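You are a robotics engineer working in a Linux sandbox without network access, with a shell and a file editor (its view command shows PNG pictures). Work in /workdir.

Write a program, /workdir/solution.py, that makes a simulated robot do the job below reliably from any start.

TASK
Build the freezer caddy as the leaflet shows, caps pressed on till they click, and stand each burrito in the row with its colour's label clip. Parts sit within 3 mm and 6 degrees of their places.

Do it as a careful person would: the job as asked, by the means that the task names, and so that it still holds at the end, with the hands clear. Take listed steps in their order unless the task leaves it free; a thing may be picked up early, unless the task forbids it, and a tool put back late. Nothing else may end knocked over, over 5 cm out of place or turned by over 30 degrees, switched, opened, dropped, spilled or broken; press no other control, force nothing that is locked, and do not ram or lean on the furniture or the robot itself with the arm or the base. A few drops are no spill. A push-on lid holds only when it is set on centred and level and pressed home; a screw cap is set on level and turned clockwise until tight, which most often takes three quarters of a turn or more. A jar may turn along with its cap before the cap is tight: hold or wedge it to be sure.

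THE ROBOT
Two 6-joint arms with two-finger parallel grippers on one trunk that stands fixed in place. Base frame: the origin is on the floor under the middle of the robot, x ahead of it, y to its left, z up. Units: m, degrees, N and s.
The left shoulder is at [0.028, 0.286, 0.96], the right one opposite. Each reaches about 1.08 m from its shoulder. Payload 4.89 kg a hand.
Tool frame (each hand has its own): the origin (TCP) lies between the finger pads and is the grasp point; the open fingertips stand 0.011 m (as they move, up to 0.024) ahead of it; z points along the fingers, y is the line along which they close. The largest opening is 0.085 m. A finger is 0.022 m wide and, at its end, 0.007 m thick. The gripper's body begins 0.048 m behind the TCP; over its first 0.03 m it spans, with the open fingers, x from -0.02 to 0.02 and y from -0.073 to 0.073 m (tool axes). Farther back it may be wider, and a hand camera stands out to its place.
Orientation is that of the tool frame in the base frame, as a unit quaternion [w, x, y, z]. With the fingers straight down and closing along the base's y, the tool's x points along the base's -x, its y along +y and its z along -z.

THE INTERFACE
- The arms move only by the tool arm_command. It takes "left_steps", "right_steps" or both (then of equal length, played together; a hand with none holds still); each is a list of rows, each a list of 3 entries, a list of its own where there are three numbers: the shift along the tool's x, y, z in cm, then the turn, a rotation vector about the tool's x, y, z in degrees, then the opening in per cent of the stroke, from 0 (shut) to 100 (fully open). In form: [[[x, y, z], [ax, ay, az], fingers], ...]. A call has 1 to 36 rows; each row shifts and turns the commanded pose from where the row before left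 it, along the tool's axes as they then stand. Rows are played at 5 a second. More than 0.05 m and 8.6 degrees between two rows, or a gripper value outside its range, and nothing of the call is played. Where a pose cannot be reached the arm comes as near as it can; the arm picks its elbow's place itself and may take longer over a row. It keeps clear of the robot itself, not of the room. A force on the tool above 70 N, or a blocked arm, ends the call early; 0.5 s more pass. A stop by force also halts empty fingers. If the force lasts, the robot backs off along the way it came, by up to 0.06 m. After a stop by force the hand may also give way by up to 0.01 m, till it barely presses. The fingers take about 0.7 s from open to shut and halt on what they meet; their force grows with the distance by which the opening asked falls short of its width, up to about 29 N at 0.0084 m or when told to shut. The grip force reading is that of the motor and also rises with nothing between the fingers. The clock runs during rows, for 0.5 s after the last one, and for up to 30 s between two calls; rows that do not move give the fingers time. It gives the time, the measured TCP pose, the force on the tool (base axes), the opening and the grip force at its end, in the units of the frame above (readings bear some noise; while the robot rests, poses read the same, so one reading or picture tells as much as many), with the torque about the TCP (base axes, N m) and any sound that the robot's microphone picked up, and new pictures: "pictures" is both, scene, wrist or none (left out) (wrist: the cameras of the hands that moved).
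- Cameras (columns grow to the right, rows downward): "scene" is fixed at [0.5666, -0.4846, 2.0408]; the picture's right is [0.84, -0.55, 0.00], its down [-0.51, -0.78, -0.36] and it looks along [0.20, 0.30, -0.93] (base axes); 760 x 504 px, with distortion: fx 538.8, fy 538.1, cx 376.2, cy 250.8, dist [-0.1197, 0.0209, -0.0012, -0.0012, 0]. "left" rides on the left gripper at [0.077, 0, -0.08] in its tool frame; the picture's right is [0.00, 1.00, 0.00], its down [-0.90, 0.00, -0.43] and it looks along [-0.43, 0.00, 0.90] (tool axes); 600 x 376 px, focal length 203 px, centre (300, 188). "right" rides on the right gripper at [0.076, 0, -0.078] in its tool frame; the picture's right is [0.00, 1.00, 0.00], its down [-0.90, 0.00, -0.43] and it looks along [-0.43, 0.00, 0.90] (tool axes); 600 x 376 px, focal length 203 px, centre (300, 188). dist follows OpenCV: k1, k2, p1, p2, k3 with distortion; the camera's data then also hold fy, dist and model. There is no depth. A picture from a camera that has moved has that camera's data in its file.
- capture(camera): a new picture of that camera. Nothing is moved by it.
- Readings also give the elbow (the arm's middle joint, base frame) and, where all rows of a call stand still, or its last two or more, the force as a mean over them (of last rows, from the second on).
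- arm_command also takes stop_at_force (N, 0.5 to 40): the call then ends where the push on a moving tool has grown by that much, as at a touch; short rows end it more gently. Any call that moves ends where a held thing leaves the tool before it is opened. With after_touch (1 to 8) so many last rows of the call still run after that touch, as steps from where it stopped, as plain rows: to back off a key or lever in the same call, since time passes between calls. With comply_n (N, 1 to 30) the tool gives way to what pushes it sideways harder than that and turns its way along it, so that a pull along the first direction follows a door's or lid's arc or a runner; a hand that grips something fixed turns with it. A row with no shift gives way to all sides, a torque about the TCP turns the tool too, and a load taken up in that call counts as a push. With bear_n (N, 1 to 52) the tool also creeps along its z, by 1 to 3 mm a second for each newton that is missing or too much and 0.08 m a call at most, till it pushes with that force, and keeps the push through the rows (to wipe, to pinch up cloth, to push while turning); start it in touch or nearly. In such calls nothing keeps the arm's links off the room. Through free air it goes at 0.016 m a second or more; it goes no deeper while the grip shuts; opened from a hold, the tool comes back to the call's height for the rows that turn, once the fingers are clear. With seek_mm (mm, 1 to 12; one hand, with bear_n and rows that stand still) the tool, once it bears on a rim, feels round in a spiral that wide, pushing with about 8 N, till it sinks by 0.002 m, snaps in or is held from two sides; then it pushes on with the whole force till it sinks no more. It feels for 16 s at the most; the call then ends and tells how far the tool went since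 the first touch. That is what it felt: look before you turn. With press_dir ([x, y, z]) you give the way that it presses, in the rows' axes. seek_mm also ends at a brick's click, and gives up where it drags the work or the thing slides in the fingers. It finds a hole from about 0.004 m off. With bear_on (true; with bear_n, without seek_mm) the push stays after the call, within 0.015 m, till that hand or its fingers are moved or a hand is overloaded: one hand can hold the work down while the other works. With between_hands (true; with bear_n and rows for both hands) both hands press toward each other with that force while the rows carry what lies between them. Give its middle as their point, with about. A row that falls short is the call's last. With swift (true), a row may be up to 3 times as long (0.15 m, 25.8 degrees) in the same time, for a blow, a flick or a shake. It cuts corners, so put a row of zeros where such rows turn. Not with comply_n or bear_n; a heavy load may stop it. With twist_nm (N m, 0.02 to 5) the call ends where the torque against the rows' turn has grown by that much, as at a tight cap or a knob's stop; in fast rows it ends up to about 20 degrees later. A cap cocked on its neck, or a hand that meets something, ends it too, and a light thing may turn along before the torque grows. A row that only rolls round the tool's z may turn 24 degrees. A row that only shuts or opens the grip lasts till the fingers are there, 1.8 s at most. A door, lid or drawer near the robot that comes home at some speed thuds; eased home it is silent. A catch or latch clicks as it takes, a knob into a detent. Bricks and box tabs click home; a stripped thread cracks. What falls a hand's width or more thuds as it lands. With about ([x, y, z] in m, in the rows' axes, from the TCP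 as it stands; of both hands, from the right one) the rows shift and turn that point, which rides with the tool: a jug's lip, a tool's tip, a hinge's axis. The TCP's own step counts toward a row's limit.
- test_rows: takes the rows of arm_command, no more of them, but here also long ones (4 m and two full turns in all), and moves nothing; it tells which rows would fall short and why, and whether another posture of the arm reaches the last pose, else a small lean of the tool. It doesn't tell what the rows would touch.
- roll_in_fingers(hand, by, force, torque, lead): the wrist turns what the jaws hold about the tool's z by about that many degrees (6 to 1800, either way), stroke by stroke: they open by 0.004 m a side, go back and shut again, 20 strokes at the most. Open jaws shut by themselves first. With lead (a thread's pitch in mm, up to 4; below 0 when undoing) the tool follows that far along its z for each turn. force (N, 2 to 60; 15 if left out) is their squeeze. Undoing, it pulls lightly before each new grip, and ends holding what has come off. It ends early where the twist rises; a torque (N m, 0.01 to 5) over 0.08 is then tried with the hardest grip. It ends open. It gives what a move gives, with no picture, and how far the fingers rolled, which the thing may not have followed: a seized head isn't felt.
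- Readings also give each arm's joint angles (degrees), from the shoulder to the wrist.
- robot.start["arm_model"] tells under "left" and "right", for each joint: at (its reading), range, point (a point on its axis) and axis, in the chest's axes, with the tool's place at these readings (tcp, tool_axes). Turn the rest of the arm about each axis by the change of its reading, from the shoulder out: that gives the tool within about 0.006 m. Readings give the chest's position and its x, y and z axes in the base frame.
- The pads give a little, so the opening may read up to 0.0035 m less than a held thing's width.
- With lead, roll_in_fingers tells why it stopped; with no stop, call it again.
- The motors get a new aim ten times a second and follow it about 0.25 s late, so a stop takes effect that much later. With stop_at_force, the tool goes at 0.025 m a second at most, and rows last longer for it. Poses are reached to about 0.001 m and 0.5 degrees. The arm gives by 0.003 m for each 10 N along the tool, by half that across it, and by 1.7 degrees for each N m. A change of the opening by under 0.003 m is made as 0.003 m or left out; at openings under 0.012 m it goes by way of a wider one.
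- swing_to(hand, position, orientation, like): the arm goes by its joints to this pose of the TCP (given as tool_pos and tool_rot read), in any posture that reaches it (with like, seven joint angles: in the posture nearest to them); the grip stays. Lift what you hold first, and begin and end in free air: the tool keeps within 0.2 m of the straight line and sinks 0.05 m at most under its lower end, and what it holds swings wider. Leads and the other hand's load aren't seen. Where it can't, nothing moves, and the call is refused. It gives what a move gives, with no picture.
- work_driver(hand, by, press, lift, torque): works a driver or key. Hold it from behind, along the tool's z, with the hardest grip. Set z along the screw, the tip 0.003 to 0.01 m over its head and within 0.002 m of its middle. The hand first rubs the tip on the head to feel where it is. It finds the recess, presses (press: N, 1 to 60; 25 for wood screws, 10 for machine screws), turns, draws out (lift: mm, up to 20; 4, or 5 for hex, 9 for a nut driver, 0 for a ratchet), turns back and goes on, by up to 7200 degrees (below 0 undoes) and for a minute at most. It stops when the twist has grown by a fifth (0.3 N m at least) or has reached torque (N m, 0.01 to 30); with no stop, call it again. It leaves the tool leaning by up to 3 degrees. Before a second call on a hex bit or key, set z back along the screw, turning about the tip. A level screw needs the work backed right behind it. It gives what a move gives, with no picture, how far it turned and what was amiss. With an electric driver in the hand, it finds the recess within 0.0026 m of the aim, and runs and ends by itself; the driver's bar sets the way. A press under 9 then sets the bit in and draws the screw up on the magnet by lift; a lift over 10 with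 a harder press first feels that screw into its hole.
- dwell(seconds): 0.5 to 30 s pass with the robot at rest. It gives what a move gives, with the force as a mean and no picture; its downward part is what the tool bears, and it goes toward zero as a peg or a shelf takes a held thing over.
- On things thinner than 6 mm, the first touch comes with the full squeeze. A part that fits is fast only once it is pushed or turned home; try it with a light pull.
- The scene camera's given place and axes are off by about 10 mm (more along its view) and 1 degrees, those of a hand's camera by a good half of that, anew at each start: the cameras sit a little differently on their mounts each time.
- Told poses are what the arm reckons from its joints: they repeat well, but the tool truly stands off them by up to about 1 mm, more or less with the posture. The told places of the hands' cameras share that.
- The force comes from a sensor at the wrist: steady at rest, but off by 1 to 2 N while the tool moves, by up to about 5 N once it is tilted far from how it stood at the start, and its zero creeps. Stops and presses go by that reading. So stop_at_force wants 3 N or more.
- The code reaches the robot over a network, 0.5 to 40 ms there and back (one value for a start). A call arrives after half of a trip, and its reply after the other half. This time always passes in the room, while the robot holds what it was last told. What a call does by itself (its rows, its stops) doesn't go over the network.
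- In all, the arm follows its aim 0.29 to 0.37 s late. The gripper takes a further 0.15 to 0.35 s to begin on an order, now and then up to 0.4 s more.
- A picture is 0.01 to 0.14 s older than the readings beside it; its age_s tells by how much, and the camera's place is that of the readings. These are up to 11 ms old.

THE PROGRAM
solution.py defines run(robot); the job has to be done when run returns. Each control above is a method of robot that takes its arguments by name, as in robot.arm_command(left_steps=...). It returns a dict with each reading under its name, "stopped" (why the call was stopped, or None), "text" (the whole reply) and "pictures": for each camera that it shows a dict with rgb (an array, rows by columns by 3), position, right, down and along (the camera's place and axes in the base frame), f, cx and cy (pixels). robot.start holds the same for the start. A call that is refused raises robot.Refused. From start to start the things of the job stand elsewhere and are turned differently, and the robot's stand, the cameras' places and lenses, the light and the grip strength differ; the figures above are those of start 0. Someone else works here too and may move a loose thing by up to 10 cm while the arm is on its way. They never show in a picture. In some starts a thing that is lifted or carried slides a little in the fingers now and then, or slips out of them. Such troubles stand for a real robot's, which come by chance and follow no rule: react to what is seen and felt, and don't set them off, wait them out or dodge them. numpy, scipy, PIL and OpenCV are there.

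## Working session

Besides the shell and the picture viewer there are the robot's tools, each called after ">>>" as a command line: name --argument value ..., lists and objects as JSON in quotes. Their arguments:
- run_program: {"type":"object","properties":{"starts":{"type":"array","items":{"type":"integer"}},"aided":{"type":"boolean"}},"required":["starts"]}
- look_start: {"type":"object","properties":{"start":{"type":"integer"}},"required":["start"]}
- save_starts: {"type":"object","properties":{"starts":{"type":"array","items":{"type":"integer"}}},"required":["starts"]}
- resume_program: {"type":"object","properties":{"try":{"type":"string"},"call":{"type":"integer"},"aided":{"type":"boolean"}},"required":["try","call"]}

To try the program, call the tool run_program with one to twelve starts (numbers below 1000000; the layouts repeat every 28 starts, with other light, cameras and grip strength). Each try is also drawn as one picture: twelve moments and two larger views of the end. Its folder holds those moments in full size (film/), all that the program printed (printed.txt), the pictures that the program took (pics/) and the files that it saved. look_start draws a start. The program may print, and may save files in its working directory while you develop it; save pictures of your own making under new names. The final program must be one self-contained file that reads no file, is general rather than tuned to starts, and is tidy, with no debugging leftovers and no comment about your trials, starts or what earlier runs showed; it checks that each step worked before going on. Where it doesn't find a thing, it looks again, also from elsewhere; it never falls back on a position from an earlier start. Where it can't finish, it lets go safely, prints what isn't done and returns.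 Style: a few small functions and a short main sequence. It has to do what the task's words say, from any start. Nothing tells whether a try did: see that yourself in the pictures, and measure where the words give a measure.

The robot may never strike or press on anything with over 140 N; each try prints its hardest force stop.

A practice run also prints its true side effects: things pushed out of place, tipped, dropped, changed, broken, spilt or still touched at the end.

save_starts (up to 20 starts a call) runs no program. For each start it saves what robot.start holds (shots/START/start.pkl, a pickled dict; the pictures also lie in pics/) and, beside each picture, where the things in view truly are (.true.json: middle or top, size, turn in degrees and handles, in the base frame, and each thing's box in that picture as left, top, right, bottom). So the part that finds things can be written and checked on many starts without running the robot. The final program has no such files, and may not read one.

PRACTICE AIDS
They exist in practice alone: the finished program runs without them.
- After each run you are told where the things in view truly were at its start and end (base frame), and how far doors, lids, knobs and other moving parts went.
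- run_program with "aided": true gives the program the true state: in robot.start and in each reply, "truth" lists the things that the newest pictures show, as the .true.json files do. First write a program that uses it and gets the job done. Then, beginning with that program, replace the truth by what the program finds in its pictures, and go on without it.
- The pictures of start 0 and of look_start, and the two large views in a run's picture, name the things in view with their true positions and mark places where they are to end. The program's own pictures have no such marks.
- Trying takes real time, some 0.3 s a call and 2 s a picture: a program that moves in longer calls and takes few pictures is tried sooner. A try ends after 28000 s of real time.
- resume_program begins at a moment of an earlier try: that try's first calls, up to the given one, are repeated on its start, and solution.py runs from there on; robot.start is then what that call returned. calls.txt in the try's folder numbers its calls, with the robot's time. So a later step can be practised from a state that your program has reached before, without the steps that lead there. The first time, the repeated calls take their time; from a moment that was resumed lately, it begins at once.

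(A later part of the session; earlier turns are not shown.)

```bash
cd /workdir && ls src dev && wc -l src/*.py && cat build.py && cat src/a_*.py src/b_*.py
```

```text
dev:
ba.py
cal.pkl
cal3.pkl
collect.py
e1.py
e2.py
e3.py
e4.py
e5.py
ed.py
ev.py
k2.py
kin.py
lib0.py
lint.py
log.sh
m1.py
m2.py
m3.py
m4.py
m5.py
meas.py
mont.py
o1.txt
o2.txt
odd.sh
off.py
par3.pkl
rec.py
replay.py
st.py
t1.py
t10.py
t11.py
t12.py
t13.py
t14.py
t15.py
t16.py
t17.py
t18.py
t19.py
t2.py
t20.py
t21.py
t22.py
t23.py
t24.py
t25.py
t26.py
t27.py
t28.py
t29.py
t3.py
t30.py
t31.py
t32.py
t33.py
t34.py
t35.py
t36.py
t37.py
t38.py
t39.py
t4.py
t40.py
t41.py
t42.py
t43.py
t44.py
t45.py
t46.py
t47.py
t5.py
t50.py
t51.py
t52.py
t53.py
t54.py
t55.py
t56.py
t57.py
t58.py
t59.py
t6.py
t60.py
t61.py
t62.py
t63.py
t64.py
t65.py
t66.py
t67.py
t68.py
t7.py
t70.py
t71.py
t72.py
t73.py
t74.py
t75.py
t76.py
t77.py
t78.py
t79.py
t8.py
t80.py
t9.py
tail.py
world0.pkl
world11.pkl
world14.pkl
world15.pkl
world18.pkl
world19.pkl
world22.pkl
world23.pkl
world26.pkl
world3.pkl
world9.pkl

src:
a_geometry.py
b_shapes.py
c_arm.py
d_vision.py
e_plan.py
f_bench.py
g_survey.py
h_handle.py
   98 src/a_geometry.py
  211 src/b_shapes.py
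  160 src/c_arm.py
  267 src/d_vision.py
  190 src/e_plan.py
  105 src/f_bench.py
  129 src/g_survey.py
  362 src/h_handle.py
 1522 total
import glob,sys,pickle,base64
s=''.join(open(f).read() for f in sorted(glob.glob('/workdir/src/*.py')))
if 'final' in sys.argv: s=''.join(l for l in s.splitlines(True) if '#DBG' not in l)
else:
    cfg=eval('dict(%s)'%','.join(sys.argv[1:]))
    if 'run' in cfg:
        sys.path.insert(0,'/workdir/dev'); import st
        f=open(st.rundir(cfg['run'])+'/state.pkl','rb')
        while True:
            a=f.tell(); n=st.U(f).load()[0]
            if n==cfg['n']: b=f.tell(); f.seek(a); cfg['state']=base64.b64encode(f.read(b-a)); break
    s+='\n_CFG = %r\n'%cfg+open('/workdir/dev/tail.py').read()
    if cfg.get('p'): s=s.replace('[0, 35, -30, 15, 50]','[0, 35, -30]')
open('/workdir/solution.py','w').write(s); compile(s,'s','exec'); print(len(s.splitlines()),'lines')
"""Build the freezer caddy and fill it, with two arms and their hand cameras.

Lengths are in mm, angles in degrees, poses are 4 x 4 matrices in the robot's base frame.
The caddy's own frame lies on the counter under its middle: x to the right, y to the back.
"""
from collections import namedtuple
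from contextlib import suppress
from functools import lru_cache
from heapq import heappop, heappush
from itertools import islice, product, takewhile

import cv2
import numpy as np
from numpy.linalg import inv, norm
from scipy.ndimage import gaussian_filter, maximum_filter, maximum_filter1d
from scipy.spatial.transform import Rotation


class Trouble(Exception):
    """A step did not work out."""


class Misplanned(Trouble):
    """A closer look has shown that a step needs another plan."""


# ---------------------------------------------------------------- poses

def shift(x=0, y=0, z=0):
    pose = np.eye(4)
    pose[:3, 3] = x, y, z
    return pose


def turn(x=0, y=0, z=0):
    pose = np.eye(4)
    pose[:3, :3] = cv2.Rodrigues(np.radians([x, y, z]))[0]
    return pose


def nudge(amounts):
    """The pose for six numbers: a shift and a rotation vector."""
    return shift(*amounts[:3]) @ turn(*amounts[3:])


def offset(a, b):
    """The six numbers that lead from pose a to pose b, in a's axes."""
    step = inv(a) @ b
    return np.r_[step[:3, 3], Rotation.from_matrix(step[:3, :3]).as_rotvec(degrees=True)]


def within(a, b, distance, angle):
    way = offset(a, b)
    return norm(way[:3]) <= distance and norm(way[3:]) <= angle


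def turned(pose, motion):
    """The pose after a motion about its own origin, along the outer axes."""
    return shift(*pose[:3, 3]) @ motion @ shift(*-pose[:3, 3]) @ pose


def placed(pose, points):
    return points @ pose[:3, :3].T + pose[:3, 3]


STILL = np.eye(4)
DOWN = turn(y=180)  # fingers down, camera on the side of -x


def pointing(heading, tilt):
    """A tool orientation whose fingers lean by tilt toward heading."""
    return turn(z=heading) @ turn(y=-tilt) @ DOWN


class Frame:
    """A pose, given relative to whatever holds it."""

    def __init__(self, local, holder=None):
        self.local, self.holder = local, holder

    @property
    def pose(self):
        return self.holder.pose @ self.local if self.holder else self.local

    def attach(self, holder):
        self.local, self.holder = inv(holder.pose) @ self.pose if holder else self.pose, holder


class Thing(Frame):
    def __init__(self, shape, local, holder=None):
        super().__init__(local, holder)
        self.shape = shape

    @property
    def askew(self):
        """Whether it lies otherwise than on a level surface."""
        ups = [(twin @ inv(rest))[:3, 2] for twin, rest in product(self.shape.twins, self.shape.rests)]
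        return (ups @ self.pose[2, :3]).max() < 1 - 1e-9


# ---------------------------------------------------------------- shapes

def block(x, y, z):
    """The corners of a box; a side is a range, or a width about zero."""
    return np.array(list(product(*[s if np.ndim(s) else (-s / 2, s / 2) for s in (x, y, z)])), float)


def lathe(profile, x=0, y=0):
    angles = np.radians(np.arange(0, 360, 15))
    return np.array([(x + r * np.cos(a), y + r * np.sin(a), z) for r, z in profile for a in angles])


class Shape:
    """Convex pieces. Their boxes, with edges rounded off, stand in for them in tests of room and sight.

    Only the exact pieces are matched to pictures. The rests are the ways in which it can lie on the counter,
    the twins the turns that leave it as it is."""

    def __init__(self, name, colour, exact, rough=(), rounding=0, rests=(STILL,), twins=(STILL,)):
        self.name, self.colour, self.rounding, self.rests, self.twins = name, colour, rounding, rests, twins
        self.exact, self.pieces = exact, [*exact, *rough]
        low, high = np.array([p.min(0) for p in self.pieces]), np.array([p.max(0) for p in self.pieces])
        self.middles, self.halves = (low + high) / 2, (high - low) / 2
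        self.corners = np.vstack(self.pieces)
        self.radius = norm(self.corners, axis=1).max()

    def distance(self, points):
        outside = abs(points[:, None] - self.middles) - self.halves + self.rounding
        return (norm(np.maximum(outside, 0), axis=2) + np.minimum(outside.max(2), 0)).min(1) - self.rounding

    def entry(self, eye, rays):
        """After how many of its lengths each ray meets each piece."""
        rays = np.where(abs(rays) < 1e-6, 1e-6, rays)[:, None]
        middle, half = (self.middles - eye) / rays, (self.halves - self.rounding / 6) / abs(rays)
        near, far = (middle - half).max(2), (middle + half).min(2)
        return np.where((near < far) & (far > 0), near, np.inf)

    @lru_cache(None)
    def balls(self):
        """Balls that fill the shape, as rows of x, y, z and radius."""
        balls = []
        for middle, half in zip(self.middles, self.halves):
            radius = half.min()
            axes = [np.linspace(radius - h, h - radius, int(np.ceil(2 * (h - radius) / max(radius, 6))) + 1)
                    for h in half]
            balls += [(*(middle + p), radius) for p in product(*axes)]
            balls += [(*(middle + p), self.rounding) for p in block(*2 * (half - self.rounding))]
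        return np.unique(np.round(balls, 2), axis=0)


def clearance(movers, obstacles):
    """The least distance between two sets of things, up to 40 mm."""
    centres = np.vstack([placed(mover.pose, mover.shape.balls()[:, :3]) for mover in movers])
    radii = np.concatenate([mover.shape.balls()[:, 3] for mover in movers])
    least = 40
    for thing in obstacles:
        pose = thing.pose
        near = norm(centres - pose[:3, 3], axis=1) < thing.shape.radius + radii + max(least, 0)
        if near.any():
            least = min(least, (thing.shape.distance((centres[near] - pose[:3, 3]) @ pose[:3, :3]) - radii[near]).min())
    return least


# ---------------------------------------------------------------- the robot's shapes

OPEN = 85
PAD = [(10.8, -38), (10.8, -4), (9.5, -0.9), (6.5, 0.4)]  # half of a finger's outline, back from its tip
FOREARM = Shape("forearm", "", [block(80, 80, (0, 435))], rounding=40)
WRIST_BEAM = Shape("wrist", "", [block(84, 230, 84)], rounding=38)
WRIST_JOINT = Shape("wrist", "", [block((-58, 142), 84, 84)], rounding=34)
PALM = Shape("palm", "", [block(78, 78, (-300, -74))], rounding=30)
FITTINGS = Shape("camera and plug", "", [block((35, 100), 42, (-118, -72)), block((-57, -26), 38, (-122, -74))])


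def fingertip(gap):
    """How far the fingertips stand ahead of the tool point."""
    return np.sqrt(57 ** 2 - (gap / 2 - 5.7) ** 2) - 32.5


@lru_cache(None)
def fingers(gap):
    half, tip = gap / 2 + 0.3, fingertip(gap)
    pads = [np.array([(side * x, s * y, tip + z) for x, z in PAD for side in (-1, 1) for y in (half, half + 6.4)])
            for s in (-1, 1)]
    links = [block(40, max(gap + 62, 124), (-80, tip - 66))]
    for s in (-1, 1):
        links += [block(15, (s * (half + 6), s * (half + 12)), (tip - 38, tip - 6)),
                  block(34, (s * half * 0.75, s * (half + 27)), (tip - 51, tip - 39)),
                  block(39, (s * half * 0.4, s * (half + 36)), (tip - 66, tip - 51))]
    return Shape("fingers", "black", pads, links)


# ---------------------------------------------------------------- the kit

# graze is how far the shut fingertips may seem to reach into what the part lies on
Grasp = namedtuple("Grasp", "pose width opening cost graze", defaults=[0])


def grasp(point, heading, tilt, beyond, width, opening, cost=0):
    """A grasp whose fingertips reach this far beyond a point of the part."""
    return Grasp(shift(*point) @ pointing(heading, tilt) @ shift(z=beyond - fingertip(width)), width, opening, cost)


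class Part(Shape):
    """A shape to be put into the caddy.

    marks tell its top from its bottom: each is a pale point, followed by points in full colour. They lie on face.
    sag is how far it may come to hang lower by sliding in the fingers.
    dither is how far along and across it is shifted at a rim that it meets on its way home.
    drops are the heights from which it may slide home, skews the angles by which closing fingers may turn it."""

    def __init__(self, name, colour, exact, rests, twins, grasps, dither,
                 marks=(), face=(0, 1, 0), sag=0, rounding=0, drops=(0,), skews=()):
        super().__init__(name, colour, exact, rounding=rounding, rests=rests, twins=twins)
        self.grasps, self.marks, self.face, self.sag, self.drops = grasps, np.array(marks, float), face, sag, drops
        self.skews = sorted([0, *skews, *np.negative(skews)], key=abs)
        pattern = [(0, 0), (1, 0), (-1, 0), (0, 1), (0, -1), (2, 0), (-2, 0), (1, 1), (-1, -1), (0, 2), (0, -2)]
        self.offsets = list(dict.fromkeys((x * dither[0], y * dither[1]) for x, y in pattern))


HALF_TURN = [STILL, turn(z=180)]
ANY_TURN = [turn(z=angle) for angle in range(0, 360, 15)]


def panel(name, colour, length, notches, ears=0):
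    pieces = [block(length, 4, 60)] + [block(length + 2 * ears, 4, (10.5, 30))] * (ears > 0)
    spots = [x for x in (0, 6, -12, -24, 24, -51, -60) if abs(x) < length / 2 - 20]
    from_top = [grasp((x * (np.sign(tilt) or 1), 0, 30 - depth), 0, tilt, depth, 4, 21, abs(x) / 4 + 14 - depth)
                for tilt in (0, 15, -15, 25, -25, 35, -35, 45, -45) for x in spots for depth in (14, 8)]
    from_below = [grip._replace(pose=turn(y=180) @ grip.pose) for grip in from_top[::3]]
    from_ends = [grasp((side * (12 - length / 2), 0, z), 0, side * tilt, 10, 4, 21, 20)
                 for side in (1, -1) for tilt in (60, 90, 120) for z in (0, 15, -15)]
    by_edges = [grasp((x, 0, depth + abs(tilt) / 8), 0, tilt, 0, 60, opening,
                      abs(x) / 4 + abs(tilt) / 2 + depth + OPEN - opening)
                for x in (0, -20, 20, -40, 40, -56, 56, -70, 70) if abs(x) < length / 2 - 10
                for tilt in (0, 15, -15, 30, -30) for depth in (-8, -2.3) for opening in (76, 70)]
    by_edges = [grip._replace(pose=turn(x=-90) @ grip.pose, graze=5) for grip in by_edges]
    marks = [[(x + aside, 1, z) for aside in (0, -7, 7)]
             for x, depth in notches for z in np.linspace(depth, np.sign(depth) * 27, 5)]
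    return Part(name, colour, pieces, [shift(z=38), shift(z=2) @ turn(x=90)], HALF_TURN,
                from_top + from_below + from_ends + by_edges, (2, 1.5), marks, sag=25, skews=(3, 6))


def cap():
    grasps = [grasp((0, 0, -5 + 11 * abs(np.sin(np.radians(tilt)))), 0, tilt, 0, 24, 38)
              for tilt in (0, 10, 20, 30, 40, 50, -15, -30)]
    grasps += [grasp((0, 0, 0), 0, tilt, 7, 24, 38) for tilt in (90, 130, -130, 150, 180)]
    profile = [(12, -8), (12, 6.3), (11.5, 7.5), (10.3, 8)]
    rests = [shift(z=8), shift(z=12) @ turn(x=90), shift(z=8) @ turn(x=180)]
    hole = [[point, (0, 0, -6)] for point in lathe([(8, -8)])]
    return Part("cap", "black", [lathe(profile)], rests, ANY_TURN, grasps, (1.5, 1.5), hole, (0, 0, -1), rounding=4)


def clip(colour):
    by_faces = [grasp((0, 0, 9), 0, tilt, 8, 10, 22) for tilt in (0, 15, 30, 45, -15, -30, 60, -60)]
    by_faces += [grasp((0, 0, 0), 0, tilt, 4, 10, 22) for tilt in (90, -90, 135, -135, 180)]
    by_ends = [grasp((0, y, z), heading, tilt * heading / 90, 0, 40, 54, 80) for heading in (90, -90)
               for y, z, tilt in ((0, 3, 0), (3, 6, 20), (2, 4, 35), (-5.5, 2, 45),
                                  (-5, 1, 55), (-2, 0, 90), (-5.5, 0, 135), (0, -3, 180))]
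    rests = [shift(z=17), shift(z=5) @ turn(x=90)]
    label = [[(x, 5, z), (x, 5, -z)] for x in range(-14, 15, 2) for z in (7, 9, 11)]
    body = np.r_[block(40, 9.6, (-13, 17)), block(38, 9, (-15.2, 0))]
    return Part(colour + " clip", colour, [body], rests, HALF_TURN, by_faces + by_ends, (0, 1.2), label,
                drops=(0, 4, 8))


def burrito(colour):
    roll = lathe([(r, z * end) for r, z in ((21, 40), (19.8, 47), (17, 52.5), (11, 55)) for end in (-1, 1)])
    grasps = [grasp((0, 0, z), 0, tilt * side, beyond, 42, 52, abs(z - 30) / 4 + 12 - beyond)
              for z in (35, 28, 10) for tilt in (30, 37, 45, 60, 90) for side in (1, -1) for beyond in (12, 6)]
    twins = [twin @ end for twin in ANY_TURN for end in (STILL, turn(x=180))]
    return Part(colour + " burrito", colour, [roll], [shift(z=21) @ turn(x=90)], twins, grasps, (3, 3),
                sag=8, rounding=19, drops=(0, 8, 16, 24), skews=(10, 20, 30, 40))


COUNTER = 910  # its height
CORNERS = list(product((-1, 1), (1, -1)))
SLOTS = (75, 25, -25, -75)  # one rack has a mere plate in place of the last
TOP = Shape("counter", "", [block(3000, 3000, (-100, 0))])
LEAFLET = Shape("leaflet", "paper", [block(420, (-1, 150), (0, 297))])
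LEAFLET_FOOT = Shape("leaflet", "paper", [block(420, (0, 170), (0, 2)), block(420, (40, 170), (0, 60))])
RACK = Shape("rack", "wood", [block(90, 200, (0, 8))] + [block(90, (y - 9, y + 9), (8, 31)) for y in SLOTS],
             [block(118, (-82.5, -78.5), (8, 33))])
RACK_LOAD = Shape("whatever stands in a rack", "wood", [block(184, (y - 3, y + 3), (8, 68)) for y in SLOTS])
BASE = Shape("base", "grey", [block(199.6, 143.6, (0, 12))]
             + [block((76.2 * x, 91.8 * x), (48.3 * y, 63.7 * y), (12, 72)) for x, y in CORNERS]
             + [lathe([(4, 72), (4, 77), (3.5, 79), (2, 80.5)], 86 * x, 58 * y) for x, y in CORNERS])
SIDE_PANEL = panel("side panel", "blue", 161, [(-28, 13), (28, 13)])
END_PANEL = panel("end panel", "blue", 105, [(0, 13)])
SHORT_DIVIDER = panel("short divider", "white", 107, [(0, 3)], ears=10.5)
LONG_DIVIDER = panel("long divider", "white", 163, [(-28, -3), (28, -3)], ears=10.5)
PANELS = SIDE_PANEL, END_PANEL, SHORT_DIVIDER, LONG_DIVIDER
CAP = cap()
RED_CLIP, GREEN_CLIP = clip("red"), clip("green")
RED_BURRITO, GREEN_BURRITO = burrito("red"), burrito("green")

# The leaflet's steps: what goes where in the caddy's frame.
STEPS = ([(SIDE_PANEL, shift(0, y, 42)) for y in (56, -56)]
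         + [(END_PANEL, shift(x, 0, 42) @ turn(z=90)) for x in (84, -84)]
         + [(SHORT_DIVIDER, shift(x, 0, 42) @ turn(z=90)) for x in (-28, 28)]
         + [(LONG_DIVIDER, shift(0, 0, 42))]
         + [(CAP, shift(86 * x, 58 * y, 80.5)) for x, y in CORNERS]
         + [(RED_CLIP, shift(0, -56, 73)), (GREEN_CLIP, shift(0, 56, 73))]
         + [(RED_BURRITO, shift(x, -28, 67)) for x in (56, 0, -56)]
         + [(GREEN_BURRITO, shift(x, 28, 67)) for x in (-56, 0, 56)])

# Large things are looked for first, since a part of one could pass for a small one.
SEARCH_ORDER = ([RACK] * 2 + [SIDE_PANEL] * 2 + [END_PANEL] * 2 + [LONG_DIVIDER] + [SHORT_DIVIDER] * 2
                + [RED_BURRITO] * 3 + [GREEN_BURRITO] * 3 + [RED_CLIP, GREEN_CLIP] + [CAP] * 4)
```

```bash
cd /workdir && cat src/e_*.py
```

```text
# ---------------------------------------------------------------- planning

# pose is the part's, turned to suit the grasp; the empty hand comes from or goes to away, the full one to above
Hold = namedtuple("Hold", "cost arm grasp pose tool away above")
FAIR = 160  # the cost of taking and leaving a part beyond which it is better grasped anew on the way


def total_cost(holds):
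    return sum(hold.cost for hold in holds)


def headroom(shape, pose, obstacles, margin):
    """How far a part has to rise from this pose to be clear of everything."""
    return next((lift for lift in range(10, 150, 5)
                 if clearance([Thing(shape, shift(z=lift) @ pose)], obstacles) >= margin), 150)


def room(arm, tool, gap, obstacles):
    """The arm's clearance in a pose; its larger parts are known less exactly than the fingers."""
    hand, *links = arm.body(arm.posture(tool), gap)
    return min(clearance([hand], obstacles), clearance(links, obstacles) - 5)


def stances(shape, pose, arm, grasp, lift, drops=(0,), skews=(0,), steep=True):
    """The ways in which an arm reaches a part with one grasp, the easiest first."""
    found = []
    for level in (pose @ twin @ grasp.pose for twin in shape.twins):
        if level[2, 2] > -0.1 or steep and (level[2, 2] > -0.45 or abs(level[2, 1]) > max(0.2, shape.rounding / 36)):
            continue
        for drop, skew in product(drops, skews):
            tool = shift(z=drop) @ turned(level @ shift(z=15), turn(z=skew)) @ shift(z=-15)
            above = shift(z=lift - drop) @ tool
            away = next(filter(arm.reaches, (tool @ shift(z=-back) for back in (80, 60, 40))), None)
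            if away is not None and arm.reaches(above) and arm.reaches(tool):
                cost = grasp.cost + max(arm.strain(tool), arm.strain(above)) + drop + skew ** 2
                found.append(Hold(cost, arm, grasp._replace(opening=min(grasp.opening + abs(skew), OPEN)),
                                  tool @ inv(grasp.pose), tool, away, above))
    return sorted(found, key=lambda hold: hold.cost)


def roomy(holds, obstacles):
    """The best of these holds among those that touch nothing on the way in and out."""
    best = None
    for hold in holds:
        if best and hold.cost >= best.cost:
            break
        poses = [(hold.tool @ nudge(offset(hold.tool, hold.away) * i / 3), hold.grasp.opening) for i in range(4)]
        poses += [(shift(z=lift) @ hold.tool, hold.grasp.width)
                  for lift in np.linspace(hold.grasp.graze, (hold.above - hold.tool)[2, 3], 3)]
        least = 40
        for tool, gap in poses:
            least = min(least, room(hold.arm, tool, gap, obstacles)) if least > 1 else least
        cost = hold.cost + 3 * max(5 - least, 0)
        if least > 1 and (not best or cost < best.cost):
            best = hold._replace(cost=cost)
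    return best


def pickups(part, arms, obstacles, skews=(0,)):
    """For each arm and grasp, the holds in which it reaches a part. A part in hand has just the one."""
    arm = part.holder
    if arm:
        grasp = arm.grasp._replace(pose=inv(part.local))
        return [(grasp, [Hold(0, arm, grasp, part.pose, arm.pose, arm.pose, arm.pose)])]
    lift = headroom(part.shape, part.pose, obstacles, 5)
    skews, steep = ((0,), False) if part.askew else (skews, True)
    return [(grasp, stances(part.shape, part.pose, arm, grasp, lift, skews=skews, steep=steep))
            for arm, grasp in product(arms, part.shape.grasps)]


def graspable(takes, obstacles):
    return any(roomy(holds, obstacles) for _, holds in takes)


def direct(shape, takes, goal, obstacles, drops=(0,)):
    """The best two holds with one grasp: one of the takes, and one for leaving the part at goal."""
    hover = headroom(shape, goal, obstacles, 15)
    choices = [(holds, stances(shape, goal, holds[0].arm, grasp, hover, drops)) for grasp, holds in takes if holds]
    best, least = None, np.inf
    for takes, leaves in sorted(filter(all, choices), key=lambda pair: pair[0][0].cost + pair[1][0].cost):
        if takes[0].cost + leaves[0].cost >= least:
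            break
        take = roomy(takes, obstacles)
        leave = take and roomy(leaves, obstacles)
        if leave and take.cost + leave.cost < least:
            best, least = (take, leave), take.cost + leave.cost
    return best


def meeting(shape, grasps, places, obstacles):
    """The easiest holds in which two hands share a part in the air, with these grasps, at one of these places."""
    across = sum(arm.side * placed(grasp.pose, np.array([0, 0, -200])) for arm, grasp in grasps.items())
    along = sum(grasp.pose[:3, 2] for grasp in grasps.values()) + 0.01
    facing = turn(*Rotation.align_vectors([[0, 1, 0], [0, 0, -1]], [across, along])[0].as_rotvec(degrees=True))
    pairs = []
    for place, pitch, yaw in product(places, (0, -25, 25, -50), (0, 20, -20)):
        pose = shift(*place) @ turn(z=yaw) @ turn(y=pitch) @ facing
        holds = [Hold(arm.strain(pose @ grasp.pose) + place[2] / 4, arm, grasp, pose, pose @ grasp.pose,
                      pose @ grasp.pose @ shift(z=-70), pose @ grasp.pose) for arm, grasp in grasps.items()]
        if all(hold.arm.reaches(tool) for hold in holds for tool in (hold.tool, hold.away)):
            pairs.append(holds)
    for holds in sorted(pairs, key=total_cost)[:40]:
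        first, second = (hold.arm.body(hold.arm.posture(hold.tool), hold.grasp.opening) for hold in holds)
        if (clearance(first + second + [Thing(shape, holds[0].pose)], obstacles) > 20
                and min(clearance(first[1:], second), clearance(second[1:], first)) > 15):
            return holds


def relay(shape, takes, goal, arms, places, obstacles):
    """Holds for taking a part, giving it and receiving it in a grasp that suits its goal."""
    hover = headroom(shape, goal, obstacles, 15)
    takes = filter(None, (roomy(holds, obstacles) for _, holds in takes))
    leaves = filter(None, (roomy(stances(shape, goal, arm, grasp, hover, shape.drops), obstacles)
                           for arm, grasp in product(arms, shape.grasps)))
    pairs = [pair for pair in product(takes, leaves) if pair[0].arm is not pair[1].arm]
    hand = lambda grasp, twin: [Thing(piece, twin @ grasp.pose) for piece in (fingers(grasp.opening), FITTINGS, PALM)]
    apart = ((take, leave, twin) for take, leave in sorted(pairs, key=total_cost)
             for twin in shape.twins if clearance(hand(take.grasp, STILL), hand(leave.grasp, twin)) > 8)
    for take, leave, twin in islice(apart, 40):
        holds = meeting(shape, {take.arm: take.grasp, leave.arm: leave.grasp._replace(pose=twin @ leave.grasp.pose)},
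                        places, obstacles)
        if holds:
            return take, holds[0], holds[1]._replace(grasp=leave.grasp)


def strokes(part, pose, site):
    """Short drags of a part, each as the spot along it that is pressed and the pose after it.

    A round part only goes along its axis. A flat panel can also be swung about either end."""
    if part.shape.rounding and abs(pose[2, 2]) < 0.5:
        return [(0, shift(*pose[:2, 2] * length) @ pose) for length in (20, -20)]
    found = [(0, shift(*site[:3, :2] @ way) @ pose) for way in product((0, 20, -20), repeat=2) if any(way)]
    if part.shape in PANELS and abs(pose[2, 1]) > 0.99:
        end = part.shape.halves[0, 0] - 15
        found += [(spot, turned(pose @ shift(-spot), turn(z=angle)) @ shift(spot))
                  for spot, angle in product((end, -end), (15, -15))]
    return found


def slides(part, site, obstacles):
    """Chains of strokes that bring a part out into the open, the shortest first."""
    tight = min(clearance([part], obstacles), 2) - 1
    queue, seen = [(0, 0, [(None, part.pose)])], set()
    while queue:
        cost, _, chain = heappop(queue)
        spot, pose = chain[-1]
        way = offset(part.pose, pose)
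        cell = (*np.round(way[:3] / 14), *np.round(way[3:] / 15))
        if cell in seen:
            continue
        seen.add(cell)
        space = clearance([Thing(part.shape, pose)], obstacles)
        if spot is None or space > tight and placed(inv(site) @ pose, part.shape.corners)[:, 1].min() > -180:
            if spot is not None and space > 10:
                yield chain[1:]
            for index, (pressed, after) in enumerate(strokes(part, pose, site)):
                effort = norm((after - pose)[:2, 3]) + 60 * (pressed != spot) + max(10 - space, 0)
                heappush(queue, (cost + effort, (len(seen), index), chain + [(pressed, after)]))


def presses(part, spot, arms, obstacles):
    """Arms, and their poses with the shut fingertips just over a spot along a part; the easiest first."""
    middle, up = np.array([spot, 0, 0]), part.pose[2, :3]
    top = shift(*placed(part.pose, middle)) @ shift(z=106 - part.shape.entry(middle + 100 * up, -up[None]).min())
    tools = [top @ pointing(heading, tilt) @ turn(z=spin) @ shift(z=-fingertip(0))
             for heading, tilt, spin in product(range(-90, 91, 15), (0, 15, 30, 45, 55), range(0, 360, 90))]
    return sorted(((arm, tool) for arm, tool in product(arms, tools) if passes(arm, tool, obstacles)),
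                  key=lambda press: press[0].strain(press[1]))


def passes(arm, tool, obstacles):
    """Whether an arm with shut fingers can come down to a pose."""
    tools = tool, shift(z=40) @ tool
    return all(map(arm.reaches, tools)) and all(room(arm, tool, 0, obstacles) > 3 for tool in tools)


def haul(part, site, arms, obstacles):
    """An arm, its pose and the motions with which it can begin to drag a part to where that can be grasped."""
    choices = lru_cache(lambda spot: presses(part, spot, arms, obstacles)[:60])
    for chain in islice(slides(part, site, obstacles[1:]), 0, 3000, 3):
        spot, end = chain[0][0], Thing(part.shape, chain[-1][1])
        if choices(spot) and graspable(pickups(end, arms, obstacles), obstacles):
            motions = [pose @ inv(part.pose) for _, pose in takewhile(lambda stroke: stroke[0] == spot, chain)]
            plans = [(arm, tool, list(takewhile(lambda motion: passes(arm, motion @ tool, obstacles), motions)))
                     for arm, tool in choices(spot)]
            plan = max(plans, key=lambda plan: len(plan[2]))
            if len(plan[2]) >= min(len(motions), 3):
                return plan
```

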